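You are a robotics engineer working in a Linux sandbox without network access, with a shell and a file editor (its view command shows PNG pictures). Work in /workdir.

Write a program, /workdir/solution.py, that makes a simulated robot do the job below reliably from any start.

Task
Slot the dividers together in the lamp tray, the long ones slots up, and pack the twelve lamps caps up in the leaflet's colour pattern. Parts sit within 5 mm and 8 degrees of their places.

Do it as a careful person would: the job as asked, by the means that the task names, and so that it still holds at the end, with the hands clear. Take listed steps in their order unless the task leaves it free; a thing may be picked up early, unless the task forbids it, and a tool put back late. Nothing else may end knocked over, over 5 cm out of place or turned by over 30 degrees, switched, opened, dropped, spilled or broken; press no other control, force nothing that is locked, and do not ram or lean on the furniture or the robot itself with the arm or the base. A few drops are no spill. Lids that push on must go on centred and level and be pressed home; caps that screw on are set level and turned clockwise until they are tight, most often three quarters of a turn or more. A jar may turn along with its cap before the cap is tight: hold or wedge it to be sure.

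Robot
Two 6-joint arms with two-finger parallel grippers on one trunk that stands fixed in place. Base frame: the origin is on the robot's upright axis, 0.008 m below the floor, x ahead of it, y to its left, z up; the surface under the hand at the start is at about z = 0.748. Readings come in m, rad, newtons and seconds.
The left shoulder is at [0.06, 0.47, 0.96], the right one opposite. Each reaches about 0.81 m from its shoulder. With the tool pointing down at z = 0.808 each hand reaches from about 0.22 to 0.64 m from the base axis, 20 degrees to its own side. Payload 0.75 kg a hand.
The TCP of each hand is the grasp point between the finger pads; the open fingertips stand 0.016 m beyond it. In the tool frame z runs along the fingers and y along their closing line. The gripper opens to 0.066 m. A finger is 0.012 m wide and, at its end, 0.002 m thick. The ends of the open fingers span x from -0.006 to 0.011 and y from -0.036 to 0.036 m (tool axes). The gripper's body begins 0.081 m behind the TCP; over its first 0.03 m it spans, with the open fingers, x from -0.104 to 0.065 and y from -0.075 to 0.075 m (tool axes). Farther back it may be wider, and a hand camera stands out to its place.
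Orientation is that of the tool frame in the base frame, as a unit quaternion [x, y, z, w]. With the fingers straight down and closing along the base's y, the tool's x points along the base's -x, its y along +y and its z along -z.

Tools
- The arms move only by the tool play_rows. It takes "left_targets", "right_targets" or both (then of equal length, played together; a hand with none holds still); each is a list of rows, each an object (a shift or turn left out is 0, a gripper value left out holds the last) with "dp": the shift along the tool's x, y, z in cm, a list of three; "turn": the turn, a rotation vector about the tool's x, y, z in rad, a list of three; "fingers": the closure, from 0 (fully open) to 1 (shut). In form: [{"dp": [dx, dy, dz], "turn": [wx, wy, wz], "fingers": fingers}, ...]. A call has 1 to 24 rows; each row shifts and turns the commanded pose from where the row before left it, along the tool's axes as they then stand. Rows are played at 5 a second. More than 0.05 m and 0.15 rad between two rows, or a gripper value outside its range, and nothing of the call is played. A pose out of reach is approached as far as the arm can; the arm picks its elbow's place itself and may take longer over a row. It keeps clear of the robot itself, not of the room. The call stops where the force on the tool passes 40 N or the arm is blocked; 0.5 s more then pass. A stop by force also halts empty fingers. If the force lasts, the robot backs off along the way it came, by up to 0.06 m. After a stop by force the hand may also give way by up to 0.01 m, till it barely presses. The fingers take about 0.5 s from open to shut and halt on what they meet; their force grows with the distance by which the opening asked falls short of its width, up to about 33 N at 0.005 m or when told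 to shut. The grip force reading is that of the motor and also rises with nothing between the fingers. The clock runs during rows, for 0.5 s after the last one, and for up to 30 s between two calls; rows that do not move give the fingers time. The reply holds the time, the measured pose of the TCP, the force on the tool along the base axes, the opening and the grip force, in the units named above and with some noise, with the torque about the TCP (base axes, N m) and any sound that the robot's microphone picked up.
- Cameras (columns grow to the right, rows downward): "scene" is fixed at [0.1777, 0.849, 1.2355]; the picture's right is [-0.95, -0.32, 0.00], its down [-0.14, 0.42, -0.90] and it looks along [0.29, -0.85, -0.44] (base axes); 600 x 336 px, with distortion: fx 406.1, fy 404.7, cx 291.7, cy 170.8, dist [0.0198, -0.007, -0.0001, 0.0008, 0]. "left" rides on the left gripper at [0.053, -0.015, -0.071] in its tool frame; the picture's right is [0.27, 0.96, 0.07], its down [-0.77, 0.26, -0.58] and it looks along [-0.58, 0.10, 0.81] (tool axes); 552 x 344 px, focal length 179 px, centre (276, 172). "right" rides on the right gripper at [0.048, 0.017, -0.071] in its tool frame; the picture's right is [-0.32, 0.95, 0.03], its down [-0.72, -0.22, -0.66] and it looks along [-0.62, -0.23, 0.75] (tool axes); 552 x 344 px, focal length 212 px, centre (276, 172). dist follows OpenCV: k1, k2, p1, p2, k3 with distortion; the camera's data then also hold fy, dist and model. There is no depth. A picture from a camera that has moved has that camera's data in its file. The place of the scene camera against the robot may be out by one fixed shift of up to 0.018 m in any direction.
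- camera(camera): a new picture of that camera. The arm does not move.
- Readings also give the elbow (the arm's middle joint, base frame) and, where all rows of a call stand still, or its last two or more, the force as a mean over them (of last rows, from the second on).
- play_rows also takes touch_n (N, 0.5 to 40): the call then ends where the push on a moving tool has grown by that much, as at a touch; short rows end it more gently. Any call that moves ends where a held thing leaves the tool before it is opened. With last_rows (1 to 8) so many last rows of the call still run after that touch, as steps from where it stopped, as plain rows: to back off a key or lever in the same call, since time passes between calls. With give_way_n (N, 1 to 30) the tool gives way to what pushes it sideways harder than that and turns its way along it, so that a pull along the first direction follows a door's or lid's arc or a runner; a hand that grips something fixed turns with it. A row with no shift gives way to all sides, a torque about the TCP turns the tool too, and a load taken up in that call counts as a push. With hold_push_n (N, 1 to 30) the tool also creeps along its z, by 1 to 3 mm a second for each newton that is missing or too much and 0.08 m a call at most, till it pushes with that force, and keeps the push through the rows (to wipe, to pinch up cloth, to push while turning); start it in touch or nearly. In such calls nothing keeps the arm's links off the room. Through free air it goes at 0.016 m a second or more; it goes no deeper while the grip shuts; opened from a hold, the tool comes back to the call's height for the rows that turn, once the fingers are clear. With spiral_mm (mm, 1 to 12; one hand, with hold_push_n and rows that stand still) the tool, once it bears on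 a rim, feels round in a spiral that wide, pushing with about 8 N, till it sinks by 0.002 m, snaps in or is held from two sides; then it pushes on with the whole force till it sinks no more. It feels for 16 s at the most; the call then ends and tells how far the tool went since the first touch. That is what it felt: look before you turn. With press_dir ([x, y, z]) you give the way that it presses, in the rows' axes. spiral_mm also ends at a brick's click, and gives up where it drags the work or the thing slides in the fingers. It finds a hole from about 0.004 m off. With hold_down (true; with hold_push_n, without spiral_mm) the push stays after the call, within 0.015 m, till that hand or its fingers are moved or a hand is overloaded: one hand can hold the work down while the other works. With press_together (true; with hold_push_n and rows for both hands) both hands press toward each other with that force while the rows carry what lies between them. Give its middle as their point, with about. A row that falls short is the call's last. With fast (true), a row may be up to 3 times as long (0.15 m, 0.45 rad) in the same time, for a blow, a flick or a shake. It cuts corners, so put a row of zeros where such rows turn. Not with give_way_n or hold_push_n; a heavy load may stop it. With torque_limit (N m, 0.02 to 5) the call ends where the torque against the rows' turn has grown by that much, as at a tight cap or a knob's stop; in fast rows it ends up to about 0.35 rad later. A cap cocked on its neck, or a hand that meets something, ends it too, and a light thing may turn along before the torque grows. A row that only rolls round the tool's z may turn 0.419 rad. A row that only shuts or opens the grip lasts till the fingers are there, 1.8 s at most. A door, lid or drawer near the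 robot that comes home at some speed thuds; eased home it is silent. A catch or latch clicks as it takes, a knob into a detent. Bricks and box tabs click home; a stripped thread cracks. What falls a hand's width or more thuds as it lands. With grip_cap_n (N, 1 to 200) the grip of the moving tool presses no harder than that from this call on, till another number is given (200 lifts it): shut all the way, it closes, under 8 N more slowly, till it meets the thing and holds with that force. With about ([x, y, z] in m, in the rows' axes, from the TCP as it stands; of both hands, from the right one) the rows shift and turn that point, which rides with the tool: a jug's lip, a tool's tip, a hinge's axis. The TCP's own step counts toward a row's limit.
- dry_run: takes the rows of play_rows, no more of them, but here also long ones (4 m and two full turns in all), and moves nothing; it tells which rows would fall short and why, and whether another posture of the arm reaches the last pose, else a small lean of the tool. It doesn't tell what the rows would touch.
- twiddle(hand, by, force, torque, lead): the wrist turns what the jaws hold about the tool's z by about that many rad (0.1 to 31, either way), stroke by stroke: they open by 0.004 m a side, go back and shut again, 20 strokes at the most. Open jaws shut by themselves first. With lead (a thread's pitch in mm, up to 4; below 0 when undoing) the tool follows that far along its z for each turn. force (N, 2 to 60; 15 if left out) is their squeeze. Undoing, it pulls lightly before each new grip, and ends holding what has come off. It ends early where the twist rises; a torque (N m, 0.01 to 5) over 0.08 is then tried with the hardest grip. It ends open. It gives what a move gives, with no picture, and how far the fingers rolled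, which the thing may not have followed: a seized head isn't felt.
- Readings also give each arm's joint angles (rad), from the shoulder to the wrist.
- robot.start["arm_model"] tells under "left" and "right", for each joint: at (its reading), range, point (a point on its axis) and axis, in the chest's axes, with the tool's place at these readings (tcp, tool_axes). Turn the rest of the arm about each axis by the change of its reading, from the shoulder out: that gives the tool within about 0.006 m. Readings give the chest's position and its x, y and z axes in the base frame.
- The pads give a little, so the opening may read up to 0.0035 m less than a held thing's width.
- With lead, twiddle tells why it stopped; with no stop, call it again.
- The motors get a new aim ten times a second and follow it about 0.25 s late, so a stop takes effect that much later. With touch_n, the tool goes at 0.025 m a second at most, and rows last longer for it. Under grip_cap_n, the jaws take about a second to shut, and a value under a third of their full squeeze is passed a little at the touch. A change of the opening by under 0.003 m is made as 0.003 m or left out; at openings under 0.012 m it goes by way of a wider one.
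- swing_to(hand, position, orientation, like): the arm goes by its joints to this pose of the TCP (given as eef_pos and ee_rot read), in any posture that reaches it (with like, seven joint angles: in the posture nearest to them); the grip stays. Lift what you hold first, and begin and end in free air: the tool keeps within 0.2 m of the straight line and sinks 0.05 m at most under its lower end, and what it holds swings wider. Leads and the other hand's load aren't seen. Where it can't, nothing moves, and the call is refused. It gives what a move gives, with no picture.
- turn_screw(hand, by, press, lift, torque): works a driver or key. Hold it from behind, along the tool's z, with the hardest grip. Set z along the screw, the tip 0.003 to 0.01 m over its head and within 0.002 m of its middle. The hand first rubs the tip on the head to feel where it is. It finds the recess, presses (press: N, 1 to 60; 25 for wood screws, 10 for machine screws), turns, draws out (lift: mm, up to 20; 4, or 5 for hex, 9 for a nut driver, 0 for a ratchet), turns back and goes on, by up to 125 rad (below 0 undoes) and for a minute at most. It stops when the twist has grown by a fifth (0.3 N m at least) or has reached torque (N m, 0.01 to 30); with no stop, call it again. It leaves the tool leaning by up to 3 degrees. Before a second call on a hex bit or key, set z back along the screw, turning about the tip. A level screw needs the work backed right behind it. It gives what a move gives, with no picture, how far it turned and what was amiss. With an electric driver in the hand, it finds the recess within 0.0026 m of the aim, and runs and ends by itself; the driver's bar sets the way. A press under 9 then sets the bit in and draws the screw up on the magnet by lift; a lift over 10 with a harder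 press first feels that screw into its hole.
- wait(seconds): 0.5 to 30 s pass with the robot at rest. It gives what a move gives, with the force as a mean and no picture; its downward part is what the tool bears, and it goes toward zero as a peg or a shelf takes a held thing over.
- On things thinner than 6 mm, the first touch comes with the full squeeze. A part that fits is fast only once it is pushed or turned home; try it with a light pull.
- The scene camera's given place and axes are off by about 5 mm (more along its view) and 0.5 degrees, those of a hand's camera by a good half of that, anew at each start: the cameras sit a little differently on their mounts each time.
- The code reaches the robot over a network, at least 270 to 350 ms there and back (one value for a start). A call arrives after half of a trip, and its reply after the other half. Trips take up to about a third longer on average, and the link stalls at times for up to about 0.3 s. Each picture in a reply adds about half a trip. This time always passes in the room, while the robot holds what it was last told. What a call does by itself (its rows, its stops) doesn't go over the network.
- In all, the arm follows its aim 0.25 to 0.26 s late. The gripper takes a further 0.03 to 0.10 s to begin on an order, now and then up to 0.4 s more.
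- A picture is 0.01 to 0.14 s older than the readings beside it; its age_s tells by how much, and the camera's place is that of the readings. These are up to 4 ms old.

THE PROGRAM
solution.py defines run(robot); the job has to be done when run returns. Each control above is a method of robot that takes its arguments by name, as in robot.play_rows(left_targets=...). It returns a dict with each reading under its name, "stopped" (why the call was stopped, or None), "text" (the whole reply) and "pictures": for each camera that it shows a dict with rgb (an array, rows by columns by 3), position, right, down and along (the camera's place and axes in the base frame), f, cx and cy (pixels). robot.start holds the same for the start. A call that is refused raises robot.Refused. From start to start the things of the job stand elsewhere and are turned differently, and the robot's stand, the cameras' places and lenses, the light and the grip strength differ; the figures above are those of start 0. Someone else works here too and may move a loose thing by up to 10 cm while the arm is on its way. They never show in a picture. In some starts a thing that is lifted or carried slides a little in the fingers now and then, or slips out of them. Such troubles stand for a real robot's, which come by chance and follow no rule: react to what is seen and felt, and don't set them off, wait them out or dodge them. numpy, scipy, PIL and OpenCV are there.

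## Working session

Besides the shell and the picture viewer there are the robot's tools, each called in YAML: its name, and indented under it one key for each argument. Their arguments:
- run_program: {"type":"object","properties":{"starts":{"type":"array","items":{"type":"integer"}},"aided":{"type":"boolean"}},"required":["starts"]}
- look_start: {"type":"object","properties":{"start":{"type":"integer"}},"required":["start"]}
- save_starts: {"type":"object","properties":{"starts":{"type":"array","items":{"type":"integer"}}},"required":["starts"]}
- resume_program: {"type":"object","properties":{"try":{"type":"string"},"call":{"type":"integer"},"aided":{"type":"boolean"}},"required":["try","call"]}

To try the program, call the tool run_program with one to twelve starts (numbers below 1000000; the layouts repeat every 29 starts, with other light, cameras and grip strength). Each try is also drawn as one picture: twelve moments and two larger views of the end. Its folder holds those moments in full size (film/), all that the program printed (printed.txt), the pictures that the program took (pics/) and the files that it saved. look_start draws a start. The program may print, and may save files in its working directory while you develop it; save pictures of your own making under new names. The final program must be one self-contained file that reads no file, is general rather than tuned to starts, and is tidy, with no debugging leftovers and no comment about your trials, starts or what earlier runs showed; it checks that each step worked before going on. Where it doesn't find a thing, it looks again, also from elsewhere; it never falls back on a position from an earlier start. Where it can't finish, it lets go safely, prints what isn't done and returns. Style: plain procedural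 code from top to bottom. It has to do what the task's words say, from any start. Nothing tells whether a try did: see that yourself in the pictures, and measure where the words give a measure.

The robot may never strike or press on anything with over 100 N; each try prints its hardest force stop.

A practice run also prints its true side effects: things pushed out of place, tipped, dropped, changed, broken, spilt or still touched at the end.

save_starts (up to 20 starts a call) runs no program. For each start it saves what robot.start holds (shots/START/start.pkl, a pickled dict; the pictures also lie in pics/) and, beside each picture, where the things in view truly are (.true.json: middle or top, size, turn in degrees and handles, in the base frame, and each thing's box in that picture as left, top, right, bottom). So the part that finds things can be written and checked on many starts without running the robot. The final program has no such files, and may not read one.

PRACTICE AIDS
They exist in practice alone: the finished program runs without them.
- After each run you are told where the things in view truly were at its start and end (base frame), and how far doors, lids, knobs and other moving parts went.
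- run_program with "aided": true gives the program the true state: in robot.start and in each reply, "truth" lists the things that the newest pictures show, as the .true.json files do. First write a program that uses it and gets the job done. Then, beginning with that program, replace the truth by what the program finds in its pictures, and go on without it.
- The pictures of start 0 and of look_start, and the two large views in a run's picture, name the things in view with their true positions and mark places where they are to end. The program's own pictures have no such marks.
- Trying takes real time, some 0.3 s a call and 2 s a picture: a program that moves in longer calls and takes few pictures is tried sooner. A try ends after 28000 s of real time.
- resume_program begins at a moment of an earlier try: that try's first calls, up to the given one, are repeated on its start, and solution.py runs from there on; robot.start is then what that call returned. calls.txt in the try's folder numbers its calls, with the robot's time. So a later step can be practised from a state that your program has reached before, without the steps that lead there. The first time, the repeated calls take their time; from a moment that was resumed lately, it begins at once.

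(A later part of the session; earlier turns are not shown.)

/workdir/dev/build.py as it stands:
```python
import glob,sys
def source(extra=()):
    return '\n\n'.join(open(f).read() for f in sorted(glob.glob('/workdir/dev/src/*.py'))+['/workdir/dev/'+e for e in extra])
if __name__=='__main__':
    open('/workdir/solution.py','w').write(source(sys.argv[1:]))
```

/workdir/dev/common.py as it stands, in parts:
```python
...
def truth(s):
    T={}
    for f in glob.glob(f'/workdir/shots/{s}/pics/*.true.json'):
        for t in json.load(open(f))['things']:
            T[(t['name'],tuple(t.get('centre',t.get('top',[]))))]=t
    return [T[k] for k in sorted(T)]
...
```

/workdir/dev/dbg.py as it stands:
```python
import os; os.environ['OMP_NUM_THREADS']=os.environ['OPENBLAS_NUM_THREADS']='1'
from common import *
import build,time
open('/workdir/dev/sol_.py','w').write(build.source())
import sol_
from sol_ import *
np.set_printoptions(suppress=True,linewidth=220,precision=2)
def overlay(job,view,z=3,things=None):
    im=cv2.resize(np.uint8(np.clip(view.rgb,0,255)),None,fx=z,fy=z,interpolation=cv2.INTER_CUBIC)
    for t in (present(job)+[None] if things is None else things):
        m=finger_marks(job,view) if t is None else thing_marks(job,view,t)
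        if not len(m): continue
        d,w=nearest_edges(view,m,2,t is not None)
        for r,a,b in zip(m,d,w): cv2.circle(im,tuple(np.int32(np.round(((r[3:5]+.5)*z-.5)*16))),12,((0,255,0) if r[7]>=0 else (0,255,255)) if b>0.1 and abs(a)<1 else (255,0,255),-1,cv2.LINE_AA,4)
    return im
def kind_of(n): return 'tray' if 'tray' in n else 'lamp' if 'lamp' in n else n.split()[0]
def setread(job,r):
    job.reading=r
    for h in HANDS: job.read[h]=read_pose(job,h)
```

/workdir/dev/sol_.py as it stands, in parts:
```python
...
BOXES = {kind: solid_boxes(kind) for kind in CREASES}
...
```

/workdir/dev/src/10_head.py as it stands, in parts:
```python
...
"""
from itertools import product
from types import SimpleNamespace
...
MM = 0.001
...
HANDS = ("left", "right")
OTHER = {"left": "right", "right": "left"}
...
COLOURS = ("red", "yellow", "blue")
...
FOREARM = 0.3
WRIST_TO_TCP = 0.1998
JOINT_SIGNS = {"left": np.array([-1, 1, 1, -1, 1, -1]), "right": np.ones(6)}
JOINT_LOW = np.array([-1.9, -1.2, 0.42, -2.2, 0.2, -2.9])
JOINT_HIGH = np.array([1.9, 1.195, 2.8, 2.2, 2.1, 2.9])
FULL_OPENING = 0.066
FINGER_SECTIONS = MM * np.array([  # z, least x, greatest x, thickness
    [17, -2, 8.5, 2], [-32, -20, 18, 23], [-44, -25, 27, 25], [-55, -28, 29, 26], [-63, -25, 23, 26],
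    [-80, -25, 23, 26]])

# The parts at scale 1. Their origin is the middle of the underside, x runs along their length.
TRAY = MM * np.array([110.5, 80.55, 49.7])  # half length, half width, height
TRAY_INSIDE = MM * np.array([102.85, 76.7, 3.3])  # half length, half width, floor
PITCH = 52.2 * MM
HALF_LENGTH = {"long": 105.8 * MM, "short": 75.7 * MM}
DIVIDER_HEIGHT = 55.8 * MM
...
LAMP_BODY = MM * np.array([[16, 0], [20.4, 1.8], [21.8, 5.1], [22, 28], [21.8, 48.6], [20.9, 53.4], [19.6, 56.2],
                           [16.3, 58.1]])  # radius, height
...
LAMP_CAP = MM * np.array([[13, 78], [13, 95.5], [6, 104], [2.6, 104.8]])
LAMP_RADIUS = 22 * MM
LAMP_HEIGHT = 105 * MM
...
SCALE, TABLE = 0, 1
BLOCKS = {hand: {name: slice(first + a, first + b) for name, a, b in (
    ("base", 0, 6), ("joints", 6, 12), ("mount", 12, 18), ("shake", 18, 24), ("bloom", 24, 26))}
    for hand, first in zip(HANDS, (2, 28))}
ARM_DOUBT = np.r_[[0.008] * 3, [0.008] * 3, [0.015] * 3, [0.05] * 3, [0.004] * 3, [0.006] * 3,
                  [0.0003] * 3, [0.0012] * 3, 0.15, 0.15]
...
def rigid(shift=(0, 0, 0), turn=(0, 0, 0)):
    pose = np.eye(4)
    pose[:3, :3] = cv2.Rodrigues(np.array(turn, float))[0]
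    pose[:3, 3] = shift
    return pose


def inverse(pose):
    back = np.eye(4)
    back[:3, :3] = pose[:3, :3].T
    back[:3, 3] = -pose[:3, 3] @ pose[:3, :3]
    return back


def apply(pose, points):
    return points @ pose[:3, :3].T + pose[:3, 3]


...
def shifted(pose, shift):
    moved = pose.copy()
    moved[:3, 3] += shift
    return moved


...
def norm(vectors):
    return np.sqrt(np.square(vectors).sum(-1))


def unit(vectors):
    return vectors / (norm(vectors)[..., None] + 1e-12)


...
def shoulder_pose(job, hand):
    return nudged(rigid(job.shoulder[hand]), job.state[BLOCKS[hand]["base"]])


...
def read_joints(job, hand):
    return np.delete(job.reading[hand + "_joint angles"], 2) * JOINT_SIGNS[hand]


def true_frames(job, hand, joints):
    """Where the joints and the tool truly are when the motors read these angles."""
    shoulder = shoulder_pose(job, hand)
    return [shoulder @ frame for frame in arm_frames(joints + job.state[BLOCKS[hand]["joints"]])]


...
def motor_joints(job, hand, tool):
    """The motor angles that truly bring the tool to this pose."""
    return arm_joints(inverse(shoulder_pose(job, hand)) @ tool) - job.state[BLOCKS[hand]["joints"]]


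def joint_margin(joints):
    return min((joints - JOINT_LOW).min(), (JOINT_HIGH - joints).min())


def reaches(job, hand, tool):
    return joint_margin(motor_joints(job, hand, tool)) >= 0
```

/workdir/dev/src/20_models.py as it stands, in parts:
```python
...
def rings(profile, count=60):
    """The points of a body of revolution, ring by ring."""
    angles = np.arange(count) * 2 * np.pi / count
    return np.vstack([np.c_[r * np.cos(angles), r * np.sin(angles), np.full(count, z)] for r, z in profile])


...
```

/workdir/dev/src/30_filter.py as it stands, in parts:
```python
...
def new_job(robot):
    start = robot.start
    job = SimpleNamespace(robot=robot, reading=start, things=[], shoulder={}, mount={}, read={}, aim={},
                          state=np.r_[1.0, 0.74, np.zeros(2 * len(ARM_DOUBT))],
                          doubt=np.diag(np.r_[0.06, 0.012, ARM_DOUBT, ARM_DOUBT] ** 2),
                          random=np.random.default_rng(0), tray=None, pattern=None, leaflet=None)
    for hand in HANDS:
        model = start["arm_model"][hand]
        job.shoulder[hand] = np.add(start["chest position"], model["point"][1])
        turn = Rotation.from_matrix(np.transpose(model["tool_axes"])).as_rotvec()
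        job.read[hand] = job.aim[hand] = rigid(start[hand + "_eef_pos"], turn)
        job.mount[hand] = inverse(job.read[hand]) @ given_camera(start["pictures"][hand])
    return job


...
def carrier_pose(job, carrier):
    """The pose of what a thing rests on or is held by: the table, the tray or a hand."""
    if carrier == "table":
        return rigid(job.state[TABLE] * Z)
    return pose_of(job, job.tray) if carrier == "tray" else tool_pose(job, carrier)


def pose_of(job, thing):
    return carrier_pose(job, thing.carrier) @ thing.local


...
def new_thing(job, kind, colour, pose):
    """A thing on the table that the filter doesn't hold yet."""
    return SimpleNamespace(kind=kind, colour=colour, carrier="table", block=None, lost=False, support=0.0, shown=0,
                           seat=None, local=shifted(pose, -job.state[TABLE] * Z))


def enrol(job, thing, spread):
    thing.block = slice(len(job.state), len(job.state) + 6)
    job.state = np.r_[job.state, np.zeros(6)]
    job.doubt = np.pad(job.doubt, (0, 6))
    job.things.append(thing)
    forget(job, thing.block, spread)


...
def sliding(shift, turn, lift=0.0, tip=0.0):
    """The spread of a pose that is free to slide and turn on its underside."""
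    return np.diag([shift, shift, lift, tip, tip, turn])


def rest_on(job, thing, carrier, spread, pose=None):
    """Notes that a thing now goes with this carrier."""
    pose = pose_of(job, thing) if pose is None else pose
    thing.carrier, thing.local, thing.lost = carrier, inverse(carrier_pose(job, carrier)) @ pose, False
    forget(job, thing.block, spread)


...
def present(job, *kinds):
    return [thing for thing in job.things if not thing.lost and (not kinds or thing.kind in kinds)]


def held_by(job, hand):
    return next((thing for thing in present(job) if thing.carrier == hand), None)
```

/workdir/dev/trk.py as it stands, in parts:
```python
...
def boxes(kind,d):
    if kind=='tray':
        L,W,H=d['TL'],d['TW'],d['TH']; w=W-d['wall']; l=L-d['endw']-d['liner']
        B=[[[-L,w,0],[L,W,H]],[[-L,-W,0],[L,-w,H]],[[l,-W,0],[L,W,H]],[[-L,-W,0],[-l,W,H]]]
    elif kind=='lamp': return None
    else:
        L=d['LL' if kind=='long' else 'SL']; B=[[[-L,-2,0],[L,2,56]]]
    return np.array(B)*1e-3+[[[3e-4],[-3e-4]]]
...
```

View /workdir/view/a.png

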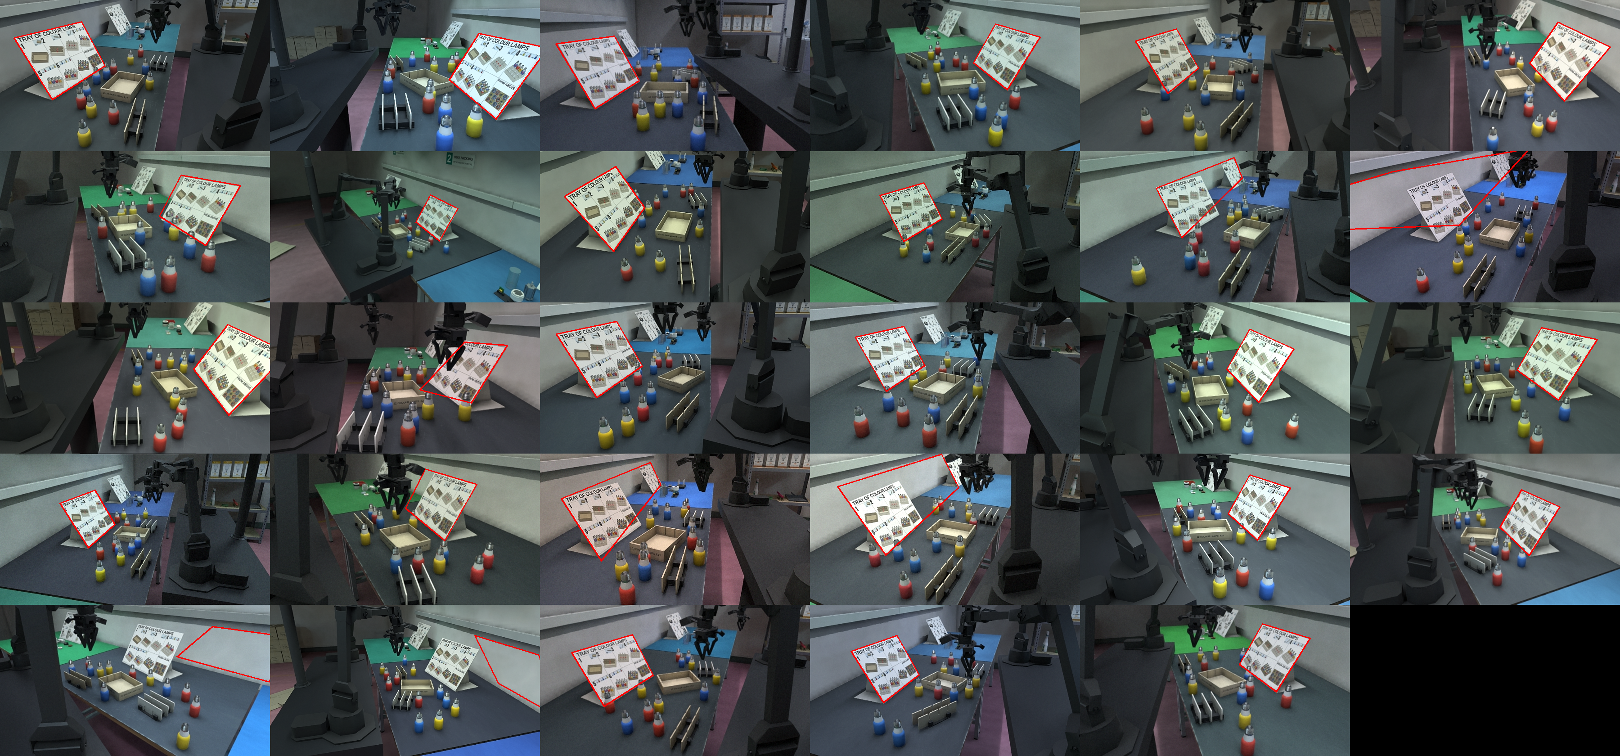

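```bash
cd /workdir/dev; python3 - <<'E'
p='src/10_head.py'; s=open(p).read()
s=s.replace('''JOINT_LOW = np.array([-1.9, -1.2, 0.42, -2.2, 0.2, -2.9])''','''STRETCH = 0.6  # the farthest that the wrist is taken from the shoulder
JOINT_LOW = np.array([-1.9, -1.2, 0.4, -2.2, 0.2, -2.9])''')
s=s.replace('''    [-80, -25, 23, 26]])
''','''    [-80, -25, 23, 26]])
HAND_BOXES = MM * np.array([  # rail, camera, bracket, motors
    [[-38, -77, -105], [20, 77, -81]], [[42, -30, -111], [68, 30, -64]], [[-114, -28, -138], [-38, 28, -95]],
    [[-35, -38, -225], [30, 38, -105]]])
PAD = MM * np.array([3, 0, 8])  # the middle of the pads in the tool frame
''')
open(p,'w').write(s)
p='src/30_filter.py'; s=open(p).read()
s=s.replace('''mount={}, read={}, aim={},
''','''mount={}, read={}, aim={},
                          lead={hand: LEAD.copy() for hand in HANDS}, adrift=set(HANDS), fixtures=[],
''')
s=s.replace('''        job.read[hand] = job.aim[hand] = rigid(start[hand + "_eef_pos"], turn)
''','''        job.read[hand] = rigid(start[hand + "_eef_pos"], turn)
        job.aim[hand] = read_joints(job, hand)
''')
open(p,'w').write(s)
E
cat > src/50_room.py <<'E'
# ---------------------------------------------------------------- clearance

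ROOMY = 30 * MM  # More clearance than this isn't measured.


def shell_points(low, high, spacing):
    """Points on the surface of a box."""
    grid = np.array(list(product(*(np.linspace(a, b, 2 + int((b - a) / spacing)) for a, b in zip(low, high)))))
    return np.unique(grid[((grid == low) | (grid == high)).any(1)], axis=0)


def finger_points():
    points = []
    for z in MM * np.r_[17:-24:-4, -28:-81:-8]:
        low, high, thickness = (np.interp(-z, -FINGER_SECTIONS[:, 0], column) for column in FINGER_SECTIONS.T[1:])
        points.append(np.insert(shell_points([low, 0], [high, thickness], 12 * MM), 2, z, axis=1))
    return np.vstack(points)


FINGER_POINTS = finger_points()
BODY_POINTS = np.vstack([shell_points(low, high, 16 * MM) for low, high in HAND_BOXES])
SURFACES = {kind: np.vstack([shell_points(low, high, 10 * MM) for low, high in BOXES[kind]]) for kind in BOXES}
SURFACES["lamp"] = rings(np.vstack([LAMP_BODY, LAMP_CAP]), 12)
LAMP_DISCS = MM * np.array([[[-22, 0], [22, 56]], [[-16.5, 56], [16.5, 78]], [[-13, 78], [13, 103]]])


def hand_points(opening):
    finger = FINGER_POINTS + opening / 2 * Y
    return np.vstack([BODY_POINTS, finger, finger * [1, -1, 1]])


def surface_points(job, kind, pose):
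    return apply(pose, SURFACES[kind] * job.state[SCALE])


def moving_points(job, hand):
    """The hand as it is now and what it holds, in the tool frame."""
    load = held_by(job, hand)
    points = hand_points(job.reading[hand + "_opening"])
    return points if load is None else np.vstack([points, surface_points(job, load.kind, load.local)])


def solid(boxes, pose, owner=None):
    """An obstacle made of boxes, or of discs where they are given as radius and height."""
    low, high = boxes[:, 0].min(0)[[0, -2, -1]], boxes[:, 1].max(0)[[0, -2, -1]]
    corners = apply(pose, np.array(list(product(*zip(low, high)))))
    return SimpleNamespace(boxes=boxes, back=inverse(pose), owner=owner,
                           low=corners.min(0) - ROOMY, high=corners.max(0) + ROOMY)


def part_solid(job, kind, pose, owner=None):
    return solid(BOXES.get(kind, LAMP_DISCS) * job.state[SCALE], pose, owner)


def hand_solid(tool, opening):
    fingers = []
    for z in MM * np.r_[9:-33:-8, -80]:
        low, high, thickness = (np.interp(min(-z, 55 * MM), -FINGER_SECTIONS[:, 0], column)
                                for column in FINGER_SECTIONS.T[1:])
        front = fingers[-1][0][2] if fingers else FINGER_SECTIONS[0, 0]
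        fingers.append([[low, -opening / 2 - thickness, z], [high, opening / 2 + thickness, front]])
    return solid(np.vstack([HAND_BOXES, fingers]), tool)


def arm_solids(job, hand):
    frames = true_frames(job, hand, read_joints(job, hand))
    forearm = np.array([[[-0.04, -0.04, -0.03], [0.04, 0.04, FOREARM + 0.03]]])
    return [hand_solid(frames[-1], job.reading[hand + "_opening"]), solid(forearm, frames[2])]


def room_of(job, without=()):
    """The obstacles on the table, and the table."""
    table = solid(np.array([[[0, -1.5, -0.5], [1.5, 1.5, 0]]]), carrier_pose(job, "table"))
    return [table] + job.fixtures + [part_solid(job, thing.kind, pose_of(job, thing), thing) for thing in present(job)
                                     if not any(thing is other for other in without)]


def distances(obstacle, points):
    local = apply(obstacle.back, points)
    if obstacle.boxes.shape[2] == 2:
        local = np.c_[norm(local[:, :2]), local[:, 2]]
    beyond = np.maximum(obstacle.boxes[:, None, 0] - local, local - obstacle.boxes[:, None, 1])
    return (norm(np.maximum(beyond, 0)) + np.minimum(beyond.max(2), 0)).min(0)


def clearance(room, points):
    least, low, high = ROOMY, points.min(0), points.max(0)
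    points = points[np.argsort(points[:, 2])]
    for obstacle in room:
        if (obstacle.low < high).all() and (obstacle.high > low).all():
            near = points[:np.searchsorted(points[:, 2], obstacle.high[2])]
            near = near[((near > obstacle.low) & (near < obstacle.high)).all(1)]
            least = distances(obstacle, near).min(initial=least)
    return least


def swept(poses, points):
    return np.vstack([apply(pose, points) for pose in poses])


def wrist_of(job, hand, tool):
    return tool[:3, 3] - WRIST_TO_TCP * tool[:3, 2] - job.shoulder[hand] - job.state[BLOCKS[hand]["base"]][:3]


def drawn_in(job, hand, tool, stretch=STRETCH):
    """The pose moved level toward the shoulder as far as the arm's length asks for."""
    wrist = wrist_of(job, hand, tool)
    excess = norm(wrist[:2]) - np.sqrt(max(stretch ** 2 - wrist[2] ** 2, 0.01))
    return shifted(tool, -max(excess, 0) * unit(wrist * [1, 1, 0]))


def lift_needed(job, tool, points):
    """How far the tool has to rise for these of its points to pass over standing lamps."""
    return job.state[TABLE] + LAMP_HEIGHT * job.state[SCALE] + ROOMY - apply(tool, points)[:, 2].min()


def column_over(job, hand, tool, lift):
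    """Poses from this one upward, as straight as the arm's length allows."""
    return [drawn_in(job, hand, shifted(tool, height * Z))
            for height in np.linspace(0, max(lift, 0), 1 + int(np.ceil(max(lift, 0) / 0.025)))]
E
cat > src/70_plan.py <<'E'
# ---------------------------------------------------------------- choosing the next move

AMPLE, SCANT = 9 * MM, 2 * MM  # a margin that needs no bettering, and the least that will do
TURNS = {kind: [rigid(turn=2 * np.pi * k / count * Z) for k in range(count)]
         for kind, count in (("lamp", 24), ("long", 2), ("short", 2))}
WIDE = {"lamp": 48 * MM, "long": 28 * MM, "short": 28 * MM}  # openings for taking hold
AJAR = {"lamp": 38 * MM, "long": 14 * MM, "short": 14 * MM}  # openings for letting go


def grip_at(point, tilt):
    """The tool's pose on a thing that it holds from above at a point, closing along y and leaning about y."""
    return rigid(point, (np.pi + np.radians(tilt)) * Y) @ rigid(-PAD)


def grips_on(job, kind):
    """The grips on a lamp's cap or a divider's top edge, the best first."""
    scale = job.state[SCALE]
    if kind == "lamp":
        return [grip_at(88 * MM * scale * Z, tilt) for tilt in sorted(range(-72, 73, 8), key=abs)]
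    places = {"long": (20, 32, 68, 84), "short": (0, 10, 44, 56, 66)}[kind]
    choices = product({side * x for x in places for side in (-1, 1)}, range(-60, 61, 10))
    return [grip_at([x * MM * scale, 0, DIVIDER_HEIGHT * scale - 8 * MM], tilt)
            for x, tilt in sorted(choices, key=lambda choice: abs(choice[0]) / 2 + abs(choice[1]))]


def seats_of(job):
    """The places in the tray, in the order of the steps."""
    places = [("long", None, 0, y, 0) for y in (-0.5, 0.5)] + [("short", None, x, 0, np.pi / 2) for x in (-1, 0, 1)]
    places += [("lamp", job.pattern[row][column], column - 1.5, 1 - row, 0) for row in range(3) for column in range(4)]
    tray, scale = pose_of(job, job.tray), job.state[SCALE]
    return [SimpleNamespace(index=index, kind=kind, colour=colour,
                            pose=tray @ rigid(scale * np.r_[x * PITCH, y * PITCH, TRAY_INSIDE[2]], yaw * Z))
            for index, (kind, colour, x, y, yaw) in enumerate(places)]


def misfit(job, thing, seat):
    """How far a thing is from a seat: sideways, upward, and in angle."""
    change = inverse(seat.pose) @ pose_of(job, thing)
    level = change[2, 2] if thing.kind == "lamp" else min(change[2, 2], abs(change[0, 0]))
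    return norm(change[:2, 3]), change[2, 3], np.arccos(np.clip(level, -1, 1))


def occupant(job, seat):
    """The thing that sits as it should in this seat, if any."""
    return next((thing for thing in present(job, seat.kind) if thing.colour == seat.colour and thing.carrier == "tray"
                 and (np.abs(misfit(job, thing, seat)) < (4.5 * MM, 3 * MM, 0.11)).all()), None)


def loose_things(job, *kinds):
    seated = [occupant(job, seat) for seat in seats_of(job)]
    return [thing for thing in present(job, *kinds) if not any(thing is other for other in seated)]


def over_tray(job, point):
    return (np.abs(apply(inverse(pose_of(job, job.tray)), point)[:2]) < TRAY[:2] * job.state[SCALE]).all()


def entry_lift(job, pose):
    """From how high a thing at this pose is lowered straight, or how high it is lifted straight."""
    return DIVIDER_HEIGHT * job.state[SCALE] + 8 * MM if over_tray(job, pose[:3, 3]) else 30 * MM


def strain(job, hand, tool):
    """How awkward a pose is for the arm."""
    joints = motor_joints(job, hand, tool)
    return (20 * max(norm(wrist_of(job, hand, tool)) - 0.54, 0) + 0.5 * abs(joints[3]) + 0.15 * abs(joints[5])
            + 4 * max(0.3 - joint_margin(np.r_[0, 0, 1, joints[3:]]), 0))


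def hold_sweep(job, hand, kind, pose, tool, opening):
    """The points that hand and thing pass on their way up from a hold, leaving out the thing's straight part."""
    load = surface_points(job, kind, inverse(tool) @ pose)
    column = column_over(job, hand, tool, lift_needed(job, tool, load))
    aside = [above for above in column if norm(above[:2, 3] - tool[:2, 3]) > MM]
    return np.vstack([swept(column, hand_points(opening))] + [apply(above, load) for above in aside])


def best_hold(job, hand, kind, pose, grip, room, opening):
    """The tool pose for a grip on a thing at this pose, and its margin of clearance and reach."""
    entry = entry_lift(job, pose) * Z
    choices = []
    for turn in TURNS[kind]:
        tool = pose @ turn @ grip
        wrist = wrist_of(job, hand, tool)
        reserve = STRETCH - max(norm(wrist), norm(wrist + entry))
        if reserve > 0 and tool[2, 2] < 0 and reaches(job, hand, tool) and reaches(job, hand, shifted(tool, entry)):
            choices.append((strain(job, hand, tool), reserve / 2, tool))
    best = -np.inf, None
    for _, reserve, tool in sorted(choices, key=lambda choice: choice[0]):
        if reserve > best[0] and best[0] < AMPLE:
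            margin = min(reserve, AMPLE, clearance(room, hold_sweep(job, hand, kind, pose, tool, opening)))
            best = max(best, (margin, tool), key=lambda hold: hold[0])
    return best


def access(job, kind, pose, room, opening):
    """The margin with which any hand gets at a thing in this pose."""
    best = -np.inf
    for grip, hand in product(grips_on(job, kind), HANDS):
        best = max(best, best_hold(job, hand, kind, pose, grip, room, opening)[0])
        if best >= AMPLE:
            break
    return best


def plan_carry(job, kind, start, goal, room, hands=HANDS):
    """The best way for one hand to take a thing from start to goal, or None."""
    best = None
    for grip, hand in product(grips_on(job, kind), hands):
        least = best.margin + 0.5 * MM if best else SCANT
        if least > AMPLE:
            break
        if all(any(norm(wrist_of(job, hand, pose @ turn @ grip)) < STRETCH for turn in TURNS[kind])
               for pose in (start, goal)):
            margin, put = best_hold(job, hand, kind, goal, grip, room, AJAR[kind])
            if margin >= least:
                taking, take = best_hold(job, hand, kind, start, grip, room, WIDE[kind])
                if taking >= least:
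                    best = SimpleNamespace(margin=min(margin, taking), hand=hand, take=take, put=put, swap=None,
                                           last_hand=hand, goal=goal)
    return best


def swap_pose(job, holds):
    """Where in the air two hands can both have these grips on a thing, or None."""
    best = np.inf, None
    for x, yaw, pitch in product((0.3, 0.38), np.radians(range(0, 360, 30)), (0, -0.4, 0.4)):
        pose = rigid([x, 0, job.state[TABLE] + 0.2], yaw * Z) @ rigid(turn=pitch * Y)
        tools = [(hand, pose @ grip @ rigid(-back * Z)) for back in (0, 0.06) for hand, grip in holds.items()]
        if all(norm(wrist_of(job, hand, tool)) < STRETCH - 0.015 and reaches(job, hand, tool) for hand, tool in tools):
            wrists = {hand: apply(tool, -WRIST_TO_TCP * Z) for hand, tool in tools}
            cost = sum(strain(job, hand, tool) for hand, tool in tools) + 2 * abs(pitch)
            if wrists["left"][1] - wrists["right"][1] > 0.15 and cost < best[0]:
                best = cost, pose
    return best[1]


def plan_swap(job, kind, start, goal, room):
    """A way to take a divider from start to goal by passing it from hand to hand, or None."""
    grips = grips_on(job, kind)
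    pairs = []
    for hand in HANDS:
        takes, puts = ([(rank, *hold) for rank, grip in enumerate(grips)
                        if (hold := best_hold(job, who, kind, pose, grip, room, opening))[0] >= SCANT]
                       for who, pose, opening in ((hand, start, WIDE[kind]), (OTHER[hand], goal, AJAR[kind])))
        pairs += [(-min(take[1], put[1]), take[0] + 2 * put[0], hand, take[2], put[2])
                  for take, put in product(takes, puts)]
    for (shortfall, _, hand, take, put), turn in product(sorted(pairs, key=lambda pair: pair[:2]), TURNS[kind]):
        first, second = inverse(start) @ take, turn @ inverse(goal) @ put
        if norm(apply(first, -0.12 * Z) - apply(second, -0.12 * Z)) > 0.14 and clearance(
                [hand_solid(first, WIDE[kind])], apply(second, hand_points(WIDE[kind]))) > 20 * MM:
            pose = swap_pose(job, {hand: first, OTHER[hand]: second})
            if pose is not None:
                return SimpleNamespace(margin=-shortfall, hand=hand, take=take, put=put, swap=(pose, second),
                                       last_hand=OTHER[hand], goal=goal)
    return None


def plan_move(job, thing, goal, room):
    start = pose_of(job, thing)
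    move = plan_carry(job, thing.kind, start, goal, room)
    if thing.kind != "lamp" and (move is None or move.margin < AMPLE / 2):
        move = max(filter(None, (move, plan_swap(job, thing.kind, start, goal, room))),
                   key=lambda way: way.margin, default=None)
    if move:
        move.thing, move.seat = thing, None
    return move


def remoteness(job, pose, pick=min):
    return pick(norm(pose[:2, 3] - shoulder_pose(job, hand)[:2, 3]) for hand in HANDS)


def free_spots(job, room):
    """Places on the table with room for a lamp, first those that both hands reach best."""
    grid = np.array(list(product(np.arange(0.22, 0.66, 0.015), np.arange(-0.51, 0.52, 0.015))))
    grid = grid[[cv2.pointPolygonTest(job.ground, tuple(1000 * point), True) > 0 for point in grid]]
    points = np.insert(grid, 2, job.state[TABLE] + 20 * MM, axis=1)
    gaps = np.min([distances(obstacle, points) for obstacle in room[1:]], axis=0) - LAMP_RADIUS * job.state[SCALE]
    poses = [(rigid(point - 20 * MM * Z), gap) for point, gap in zip(points, gaps)
             if gap > 18 * MM and not over_tray(job, point)]
    spots = []
    for pose, _ in sorted(poses, key=lambda spot: remoteness(job, spot[0], max) - 2 * min(spot[1], 35 * MM)):
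        if all(norm(pose[:3, 3] - spot[:3, 3]) > 0.04 for spot in spots):
            spots.append(pose)
    return spots[:40]


def plan_aside(job, lamp, fits, depth=2):
    """A move of a lamp to a free spot that fits, or of another lamp that is in the way of that."""
    start, room = pose_of(job, lamp), room_of(job, [lamp])
    spots = (spot for spot in free_spots(job, room) if
             (norm(spot[:3, 3] - start[:3, 3]) > 0.03 or start[2, 2] < 0.9) and fits(spot))
    if access(job, "lamp", start, room, WIDE["lamp"]) >= SCANT:
        return next(filter(None, (plan_move(job, lamp, spot, room) for spot in spots)), None)
    return next(filter(None, (plan_clearing(job, lamp, spot, depth) for spot in islice(spots, 3))), None)


def plan_clearing(job, thing, goal, depth=3):
    """A move of a lamp that stands in the way of taking this thing to a goal."""
    lamps = [lamp for lamp in loose_things(job, "lamp") if lamp is not thing]
    wish = plan_move(job, thing, goal, room_of(job, lamps + [thing])) if depth else None
    if wish is None:
        return None
    way = np.vstack([hold_sweep(job, wish.hand, thing.kind, pose_of(job, thing), wish.take, WIDE[thing.kind]),
                     hold_sweep(job, wish.last_hand, thing.kind, goal, wish.put, AJAR[thing.kind])])

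    def is_clear(pose):
        return clearance([part_solid(job, "lamp", pose)], way) >= wish.margin

    lamps.sort(key=lambda lamp: remoteness(job, pose_of(job, lamp)))
    return next(filter(None, (plan_aside(job, lamp, is_clear, depth - 1) for lamp in lamps
                              if not is_clear(pose_of(job, lamp)))), None)


def plan_lamp(job, cells):
    """The next move toward filling these cells. No cell is filled that would shut off another cell or a lamp."""
    lamps = sorted(loose_things(job, "lamp"), key=lambda lamp: -remoteness(job, pose_of(job, lamp)))
    bare = room_of(job, lamps)
    targets = [(cell, cell.pose, AJAR["lamp"]) for cell in cells]
    targets += [(lamp, pose_of(job, lamp), WIDE["lamp"]) for lamp in lamps]
    ghosts = [part_solid(job, "lamp", cell.pose, cell) for cell in cells]
    at_risk = [(target, pose, opening, access(job, "lamp", pose, bare, opening)) for target, pose, opening in targets
               if access(job, "lamp", pose, bare + [ghost for ghost in ghosts if ghost.owner is not target],
                         opening) < 0.7 * AMPLE]
    options = []
    for ghost in sorted(ghosts, key=lambda ghost: -remoteness(job, ghost.owner.pose)):
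        cell = ghost.owner
        shut = [target for target, pose, opening, margin in at_risk if target is not cell and margin >= SCANT
                and access(job, "lamp", pose, bare + [ghost], opening) < max(0.7 * margin, SCANT)]
        options.append((cell, shut))
        for lamp in lamps:
            if lamp.colour == cell.colour and all(target is lamp for target in shut):
                move = plan_move(job, lamp, cell.pose, room_of(job, [lamp]))
                if move:
                    move.seat = cell.index
                    return move
    for lamp in lamps:
        if any(target is lamp for _, shut in options for target in shut):
            move = plan_aside(job, lamp, lambda spot: access(job, "lamp", spot, bare + ghosts, WIDE["lamp"]) >= AMPLE)
            if move:
                return move
    for (cell, shut), lamp in product(sorted(options, key=lambda option: len(option[1])), lamps):
        if lamp.colour == cell.colour:
            room = room_of(job, [lamp])
            move = plan_move(job, lamp, cell.pose, room) if shut else None
            if move:
                move.seat = cell.index
            move = (move or plan_clearing(job, lamp, cell.pose)
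                    or plan_aside(job, lamp, lambda spot: plan_carry(job, "lamp", spot, cell.pose, bare)))
            if move:
                return move
    return None


def plan_divider(job, seats):
    """The next move toward seating a divider: the most remote seat first, with the divider that goes best."""
    dividers = sorted(loose_things(job, seats[0].kind), key=lambda thing: remoteness(job, pose_of(job, thing)))
    seats = sorted(seats, key=lambda seat: -remoteness(job, seat.pose))
    for seat, divider in product(seats, dividers):
        move = plan_move(job, divider, seat.pose, room_of(job, [divider]))
        if move:
            move.seat = seat.index
            return move
    return next(filter(None, (plan_clearing(job, divider, seat.pose) for seat, divider in product(seats, dividers))),
                None)


def plan_next(job):
    empty = [seat for seat in seats_of(job) if occupant(job, seat) is None]
    empty = [seat for seat in empty if seat.kind == empty[0].kind]
    return (plan_lamp if empty[0].kind == "lamp" else plan_divider)(job, empty)
E
sed -i 's/^from itertools import product/from itertools import islice, product/' src/10_head.py
python3 - <<'E'
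p='/workdir/dev/src/10_head.py'; s=open(p).read()
s=s.replace('''FULL_OPENING =''','''LEAD = 0.001 * np.array([[-3, -90, -14, -3, -7, -3], [3, -5, 4, 3, 5, 3]])  # friction lag, backward and forward
FULL_OPENING =''')
open(p,'w').write(s)
E
cat > tplan.py <<'E'
from dbg import *
import sys
LEAF=pickle.load(open('leaf.pkl','rb'))
def truth_job(s,seed=0):
    S=load(s); job=new_job(SimpleNamespace(start=S)); T=truth(s); job.state[TABLE]=min(t['foot_top_z'][0] for t in T); job.state[SCALE]=sc=max(t['size'][0] for t in T)/.221
    rng=np.random.default_rng(seed+s)
    for h in HANDS: job.state[BLOCKS[h]['base']]=rng.normal(size=6)*.006; job.state[BLOCKS[h]['joints']]=rng.normal(size=6)*ARM_DOUBT[6:12]*.8
    for t in T:
        th=new_thing(job,kind_of(t['name']),t['name'].split()[0] if kind_of(t['name'])=='lamp' else None,rigid([*t['centre'][:2],t['foot_top_z'][0]],np.radians(t['yaw'])*Z)); enrol(job,th,sliding(.001,.01))
        if th.kind=='tray':
            job.tray=th
            if th.local[0,1]<0: th.local=th.local@rigid(turn=np.pi*Z)
        if th.kind in HALF_LENGTH: job.fixtures.append(solid(sc*np.array([[[-.7*HALF_LENGTH[th.kind],-.026,-.005],[.7*HALF_LENGTH[th.kind],.026,.02]]]),pose_of(job,th)))
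    x,y,a,W,H,t=LEAF[s]
    if .38<W<.5 and t<1.2: job.fixtures.append(solid(np.array([[[0,-W/2,0],[.15,W/2,H]]]),rigid([x,y,job.state[TABLE]],a*Z)@rigid(turn=np.pi/6*Y)))
    for c in COLOURS:
        while sum(t.colour==c for t in job.things)<4:
            p=np.r_[rng.uniform(.28,.68),rng.uniform(-.55,.55),job.state[TABLE]]
            if min(distances(o,p[None]+.02*Z)[0] for o in room_of(job)[1:])>.045 and not over_tray(job,p) and remoteness(job,rigid(p))<.74: enrol(job,new_thing(job,'lamp',c,rigid(p)),sliding(.001,.01))
    job.pattern=[[dict(zip('RYB',COLOURS))[c] for c in r] for r in('BRYB','YBRY','RYBR')]
    job.ground=cv2.convexHull(np.float32(1000*np.vstack([surface_points(job,t.kind,pose_of(job,t))[:,:2] if t.kind!='lamp' else pose_of(job,t)[None,:2,3] for t in job.things])))
    return job
def tilt(T): return np.degrees(np.arccos(min(1,-T[2,2])))*np.sign(-T[2,0])
if __name__=='__main__':
  for s in (map(int,sys.argv[1:])):
    job=truth_job(s%29,s//29*100); out=[]; t0=time.time(); n=0
    if [len(present(job,k)) for k in('long','short')]!=[2,3]: print(s,'incomplete'); continue
    while any(occupant(job,x) is None for x in seats_of(job)) and n<32:
        m=plan_next(job); n+=1
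        if m is None: out.append('STUCK'); break
        out.append('%s%s%s%d%s%s'%({'lamp':'','long':'L','short':'S'}[m.thing.kind],m.hand[0],'>' if m.swap else '',round(tilt(m.put)),'*' if m.seat is None else '','' if m.margin>=AMPLE-1e-6 else '(%.0f)'%(m.margin*1e3)))
        rest_on(job,m.thing,'table' if m.seat is None else 'tray',sliding(.001,.01),m.goal)
    print(s,n,'%.0fs'%(time.time()-t0),' '.join(out),flush=True)
E
(timeout 550 python3 tplan.py $(seq 0 14) > /tmp/a.txt 2>&1 &  timeout 550 python3 tplan.py $(seq 15 28) > /tmp/b.txt 2>&1; wait); cat /tmp/a.txt /tmp/b.txt
```

```text
0 17 7s Ll0 Ll0 Sr-30(6) Sr>0 Sr>0 l48 l64(8) r24 l8(9) r-32 r32(6) l40(9) l16 l40 l0(9) l0(9) l0(9)
1 17 3s Ll-10(9) Ll10 Sr10 Sr-10 Sr20 r40 l32(9) l40 l-40(2) l24 l16 r16 r-16 r-8 l8 l0 l0
2 18 9s Ll0(9) Ll0 Sr30(8) Sr-10 Sr20(9) l32 l24 r-16 l-16 r32(8) l-8(9) l0(9) l8 r32(4) r24 l0(9) r0* l8
3 18 8s Ll30 Ll50(6) Sr-20 Sr20 Sr10 r48 r32 l32 l56 l16 r16 r16 l8 r8 l-40(4) l32 l0* r24
4 18 7s Ll30 Ll-10 Sr-10(6) Sr20(9) Sr0 l32 r48 l48(9) l16 r16 r8 r8 l8 r24 r0(9) r0 l0* r0(9)
5 18 14s Ll20 Ll0 Sl30(8) Sl40(6) Sr>0 r40 l48 r32 l24 l24 r16 l16 l16 r72(9) l0 r56(3) r0* l8(7)
6 20 4s Ll0 Ll0 Sr-20(9) Sr>0 Sl50(5) l48 r48 l16 r16 l16 l0 r24 l0 l0 r0* l0 r0* l0 r0* l0
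7 17 8s Ll30 Ll-10 Sr-20(7) Sr10 Sr0 l32 l24 r16 r-8 l8 l8 r24 r0 l8 r0 r0(9) r0(9)
8 17 6s Ll0 Ll0 Sr0 Sr10 Sr-30(5) r32 r32 l8 r-48 l32 r0 l24 r0(9) r0(9) l0(9) l0(9) r24
9 17 5s Lr-20 Lr30 Sr0 Sr0 Sr0 r40 l32 r56(9) r0 l40(5) r0 l56(8) r0(9) r0 r0(9) r0(9) r0(9)
10 17 3s Ll0 Ll0 Sr-10 Sr>0 Sr>0 l32 l32 l24 r16 l8 l0 l0 r32 r-8(9) r40(3) l24 l0
11 18 6s Ll0 Ll0 Sr20(9) Sr-20(8) Sr40(5) l24 l16 r8 l32 r40(2) l8 r8 l24(9) l0 l0(9) r32 r0* l0(9)
12 18 9s Ll30 Ll20 Sr10 Sr-10(9) Sr0 l48 r48 l24 l40(6) l-16 r16 l24 l24 r24 l32(7) r0 l0* r32(7)
13 17 2s Ll40 Ll-20(9) Sr10 Sr0 Sr0 l24 r-48(8) l24 r8 r0 r0 r0 l56(5) r0 r0 r0 r0
14 17 4s Ll0 Ll0 Sl30(8) Sl30(6) Sl40(6) l40 r40 r-8 r-40(8) l32 r24 l16 l0 r-16(9) l0 l0 l0
15 19 4s Lr40 Lr40 Sr50(5) Sr20 Sr0 l64 r40 l48 r24 r16 r16 r16 r0 r0 l64 l0* r8 l0* r0
16 17 8s Ll20 Ll0 Sr-20 Sr10 Sr>0 r24 r40(6) r16 l40(3) l16 r32 l-8 r8 r56(4) r24 l24 l0
17 17 5s Ll0 Ll0 Sr10 Sr-20(8) Sl40(6) r40 r-24 l56 l0 r24 l0 r24 l0(9) l0 r24 l0(9) l0
18 17 5s Ll-20 Ll-50 Sr-10(9) Sr10 Sr0 l32 r24 l24 r24 r16 l16 l24 r8 r8 r0 l32(6) l24
19 18 7s Ll40(9) Ll20 Sr30(8) Sr10 Sr>0 l40(9) r56(4) r24(9) r24 l24 l24 r16 l40(3) r32 l56 l0 r0* l16
20 18 5s Ll>30 Ll30 Sr>-10 Sr>-20 Sr>0 l-32(9) r40 l32 l-24(9) r24 r40(5) l16 r16 r24 l24 r40(3) r0* l0
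21 17 5s Ll-40(9) Ll10 Sr>-20(9) Sr-20(8) Sr20 r40 r56(5) r32 l24 r48 r24 l56 r16 l8 l8 l24 l0
22 17 2s Ll-40 Lr-30 Sr10 Sr0 Sr0 r32 l-48(7) r16 r32 l56 r8 r0 l64(9) r0 r-48 r0 l48
23 17 3s Ll0 Ll0 Sr20 Sr20(9) Sr20(9) r24 r40 l48 l-8 l16 l0 r16(9) l0 l0 r16(9) l0 l0
24 17 7s Ll20 Ll0 Sr10 Sr10 Sr30(9) r40 l32 r-16(9) r24 l-8 l8 l32(7) l16 l0 r32(4) l32 l0
25 17 9s Ll-10(9) Ll20(9) Sr10 Sr0 Sr0 r40 r24 r32 r-16 r-24(9) r16 r24 l32(2) r8 l24(9) r24 l-16(9)
26 17 13s Ll>30 Ll>30 Sr>20 Sr>20 Sr>20 r48 l40 l56(9) r32(9) r48 r32(9) r-16 l24 l32(8) r8 l-24 r24
27 19 3s Lr40(7) Lr30 Sr0 Sr0 Sr0 r16 r40 r8 r16 r16 r0 l40 l-48(3) r0 r0 l0* r0 l0* r0
28 17 6s Ll0 Ll0 Sr20(9) Sr10 Sr20 l40 l24 r16 r40 l16 r-40(3) r8 r40 r-16 l0 l0 l0
```

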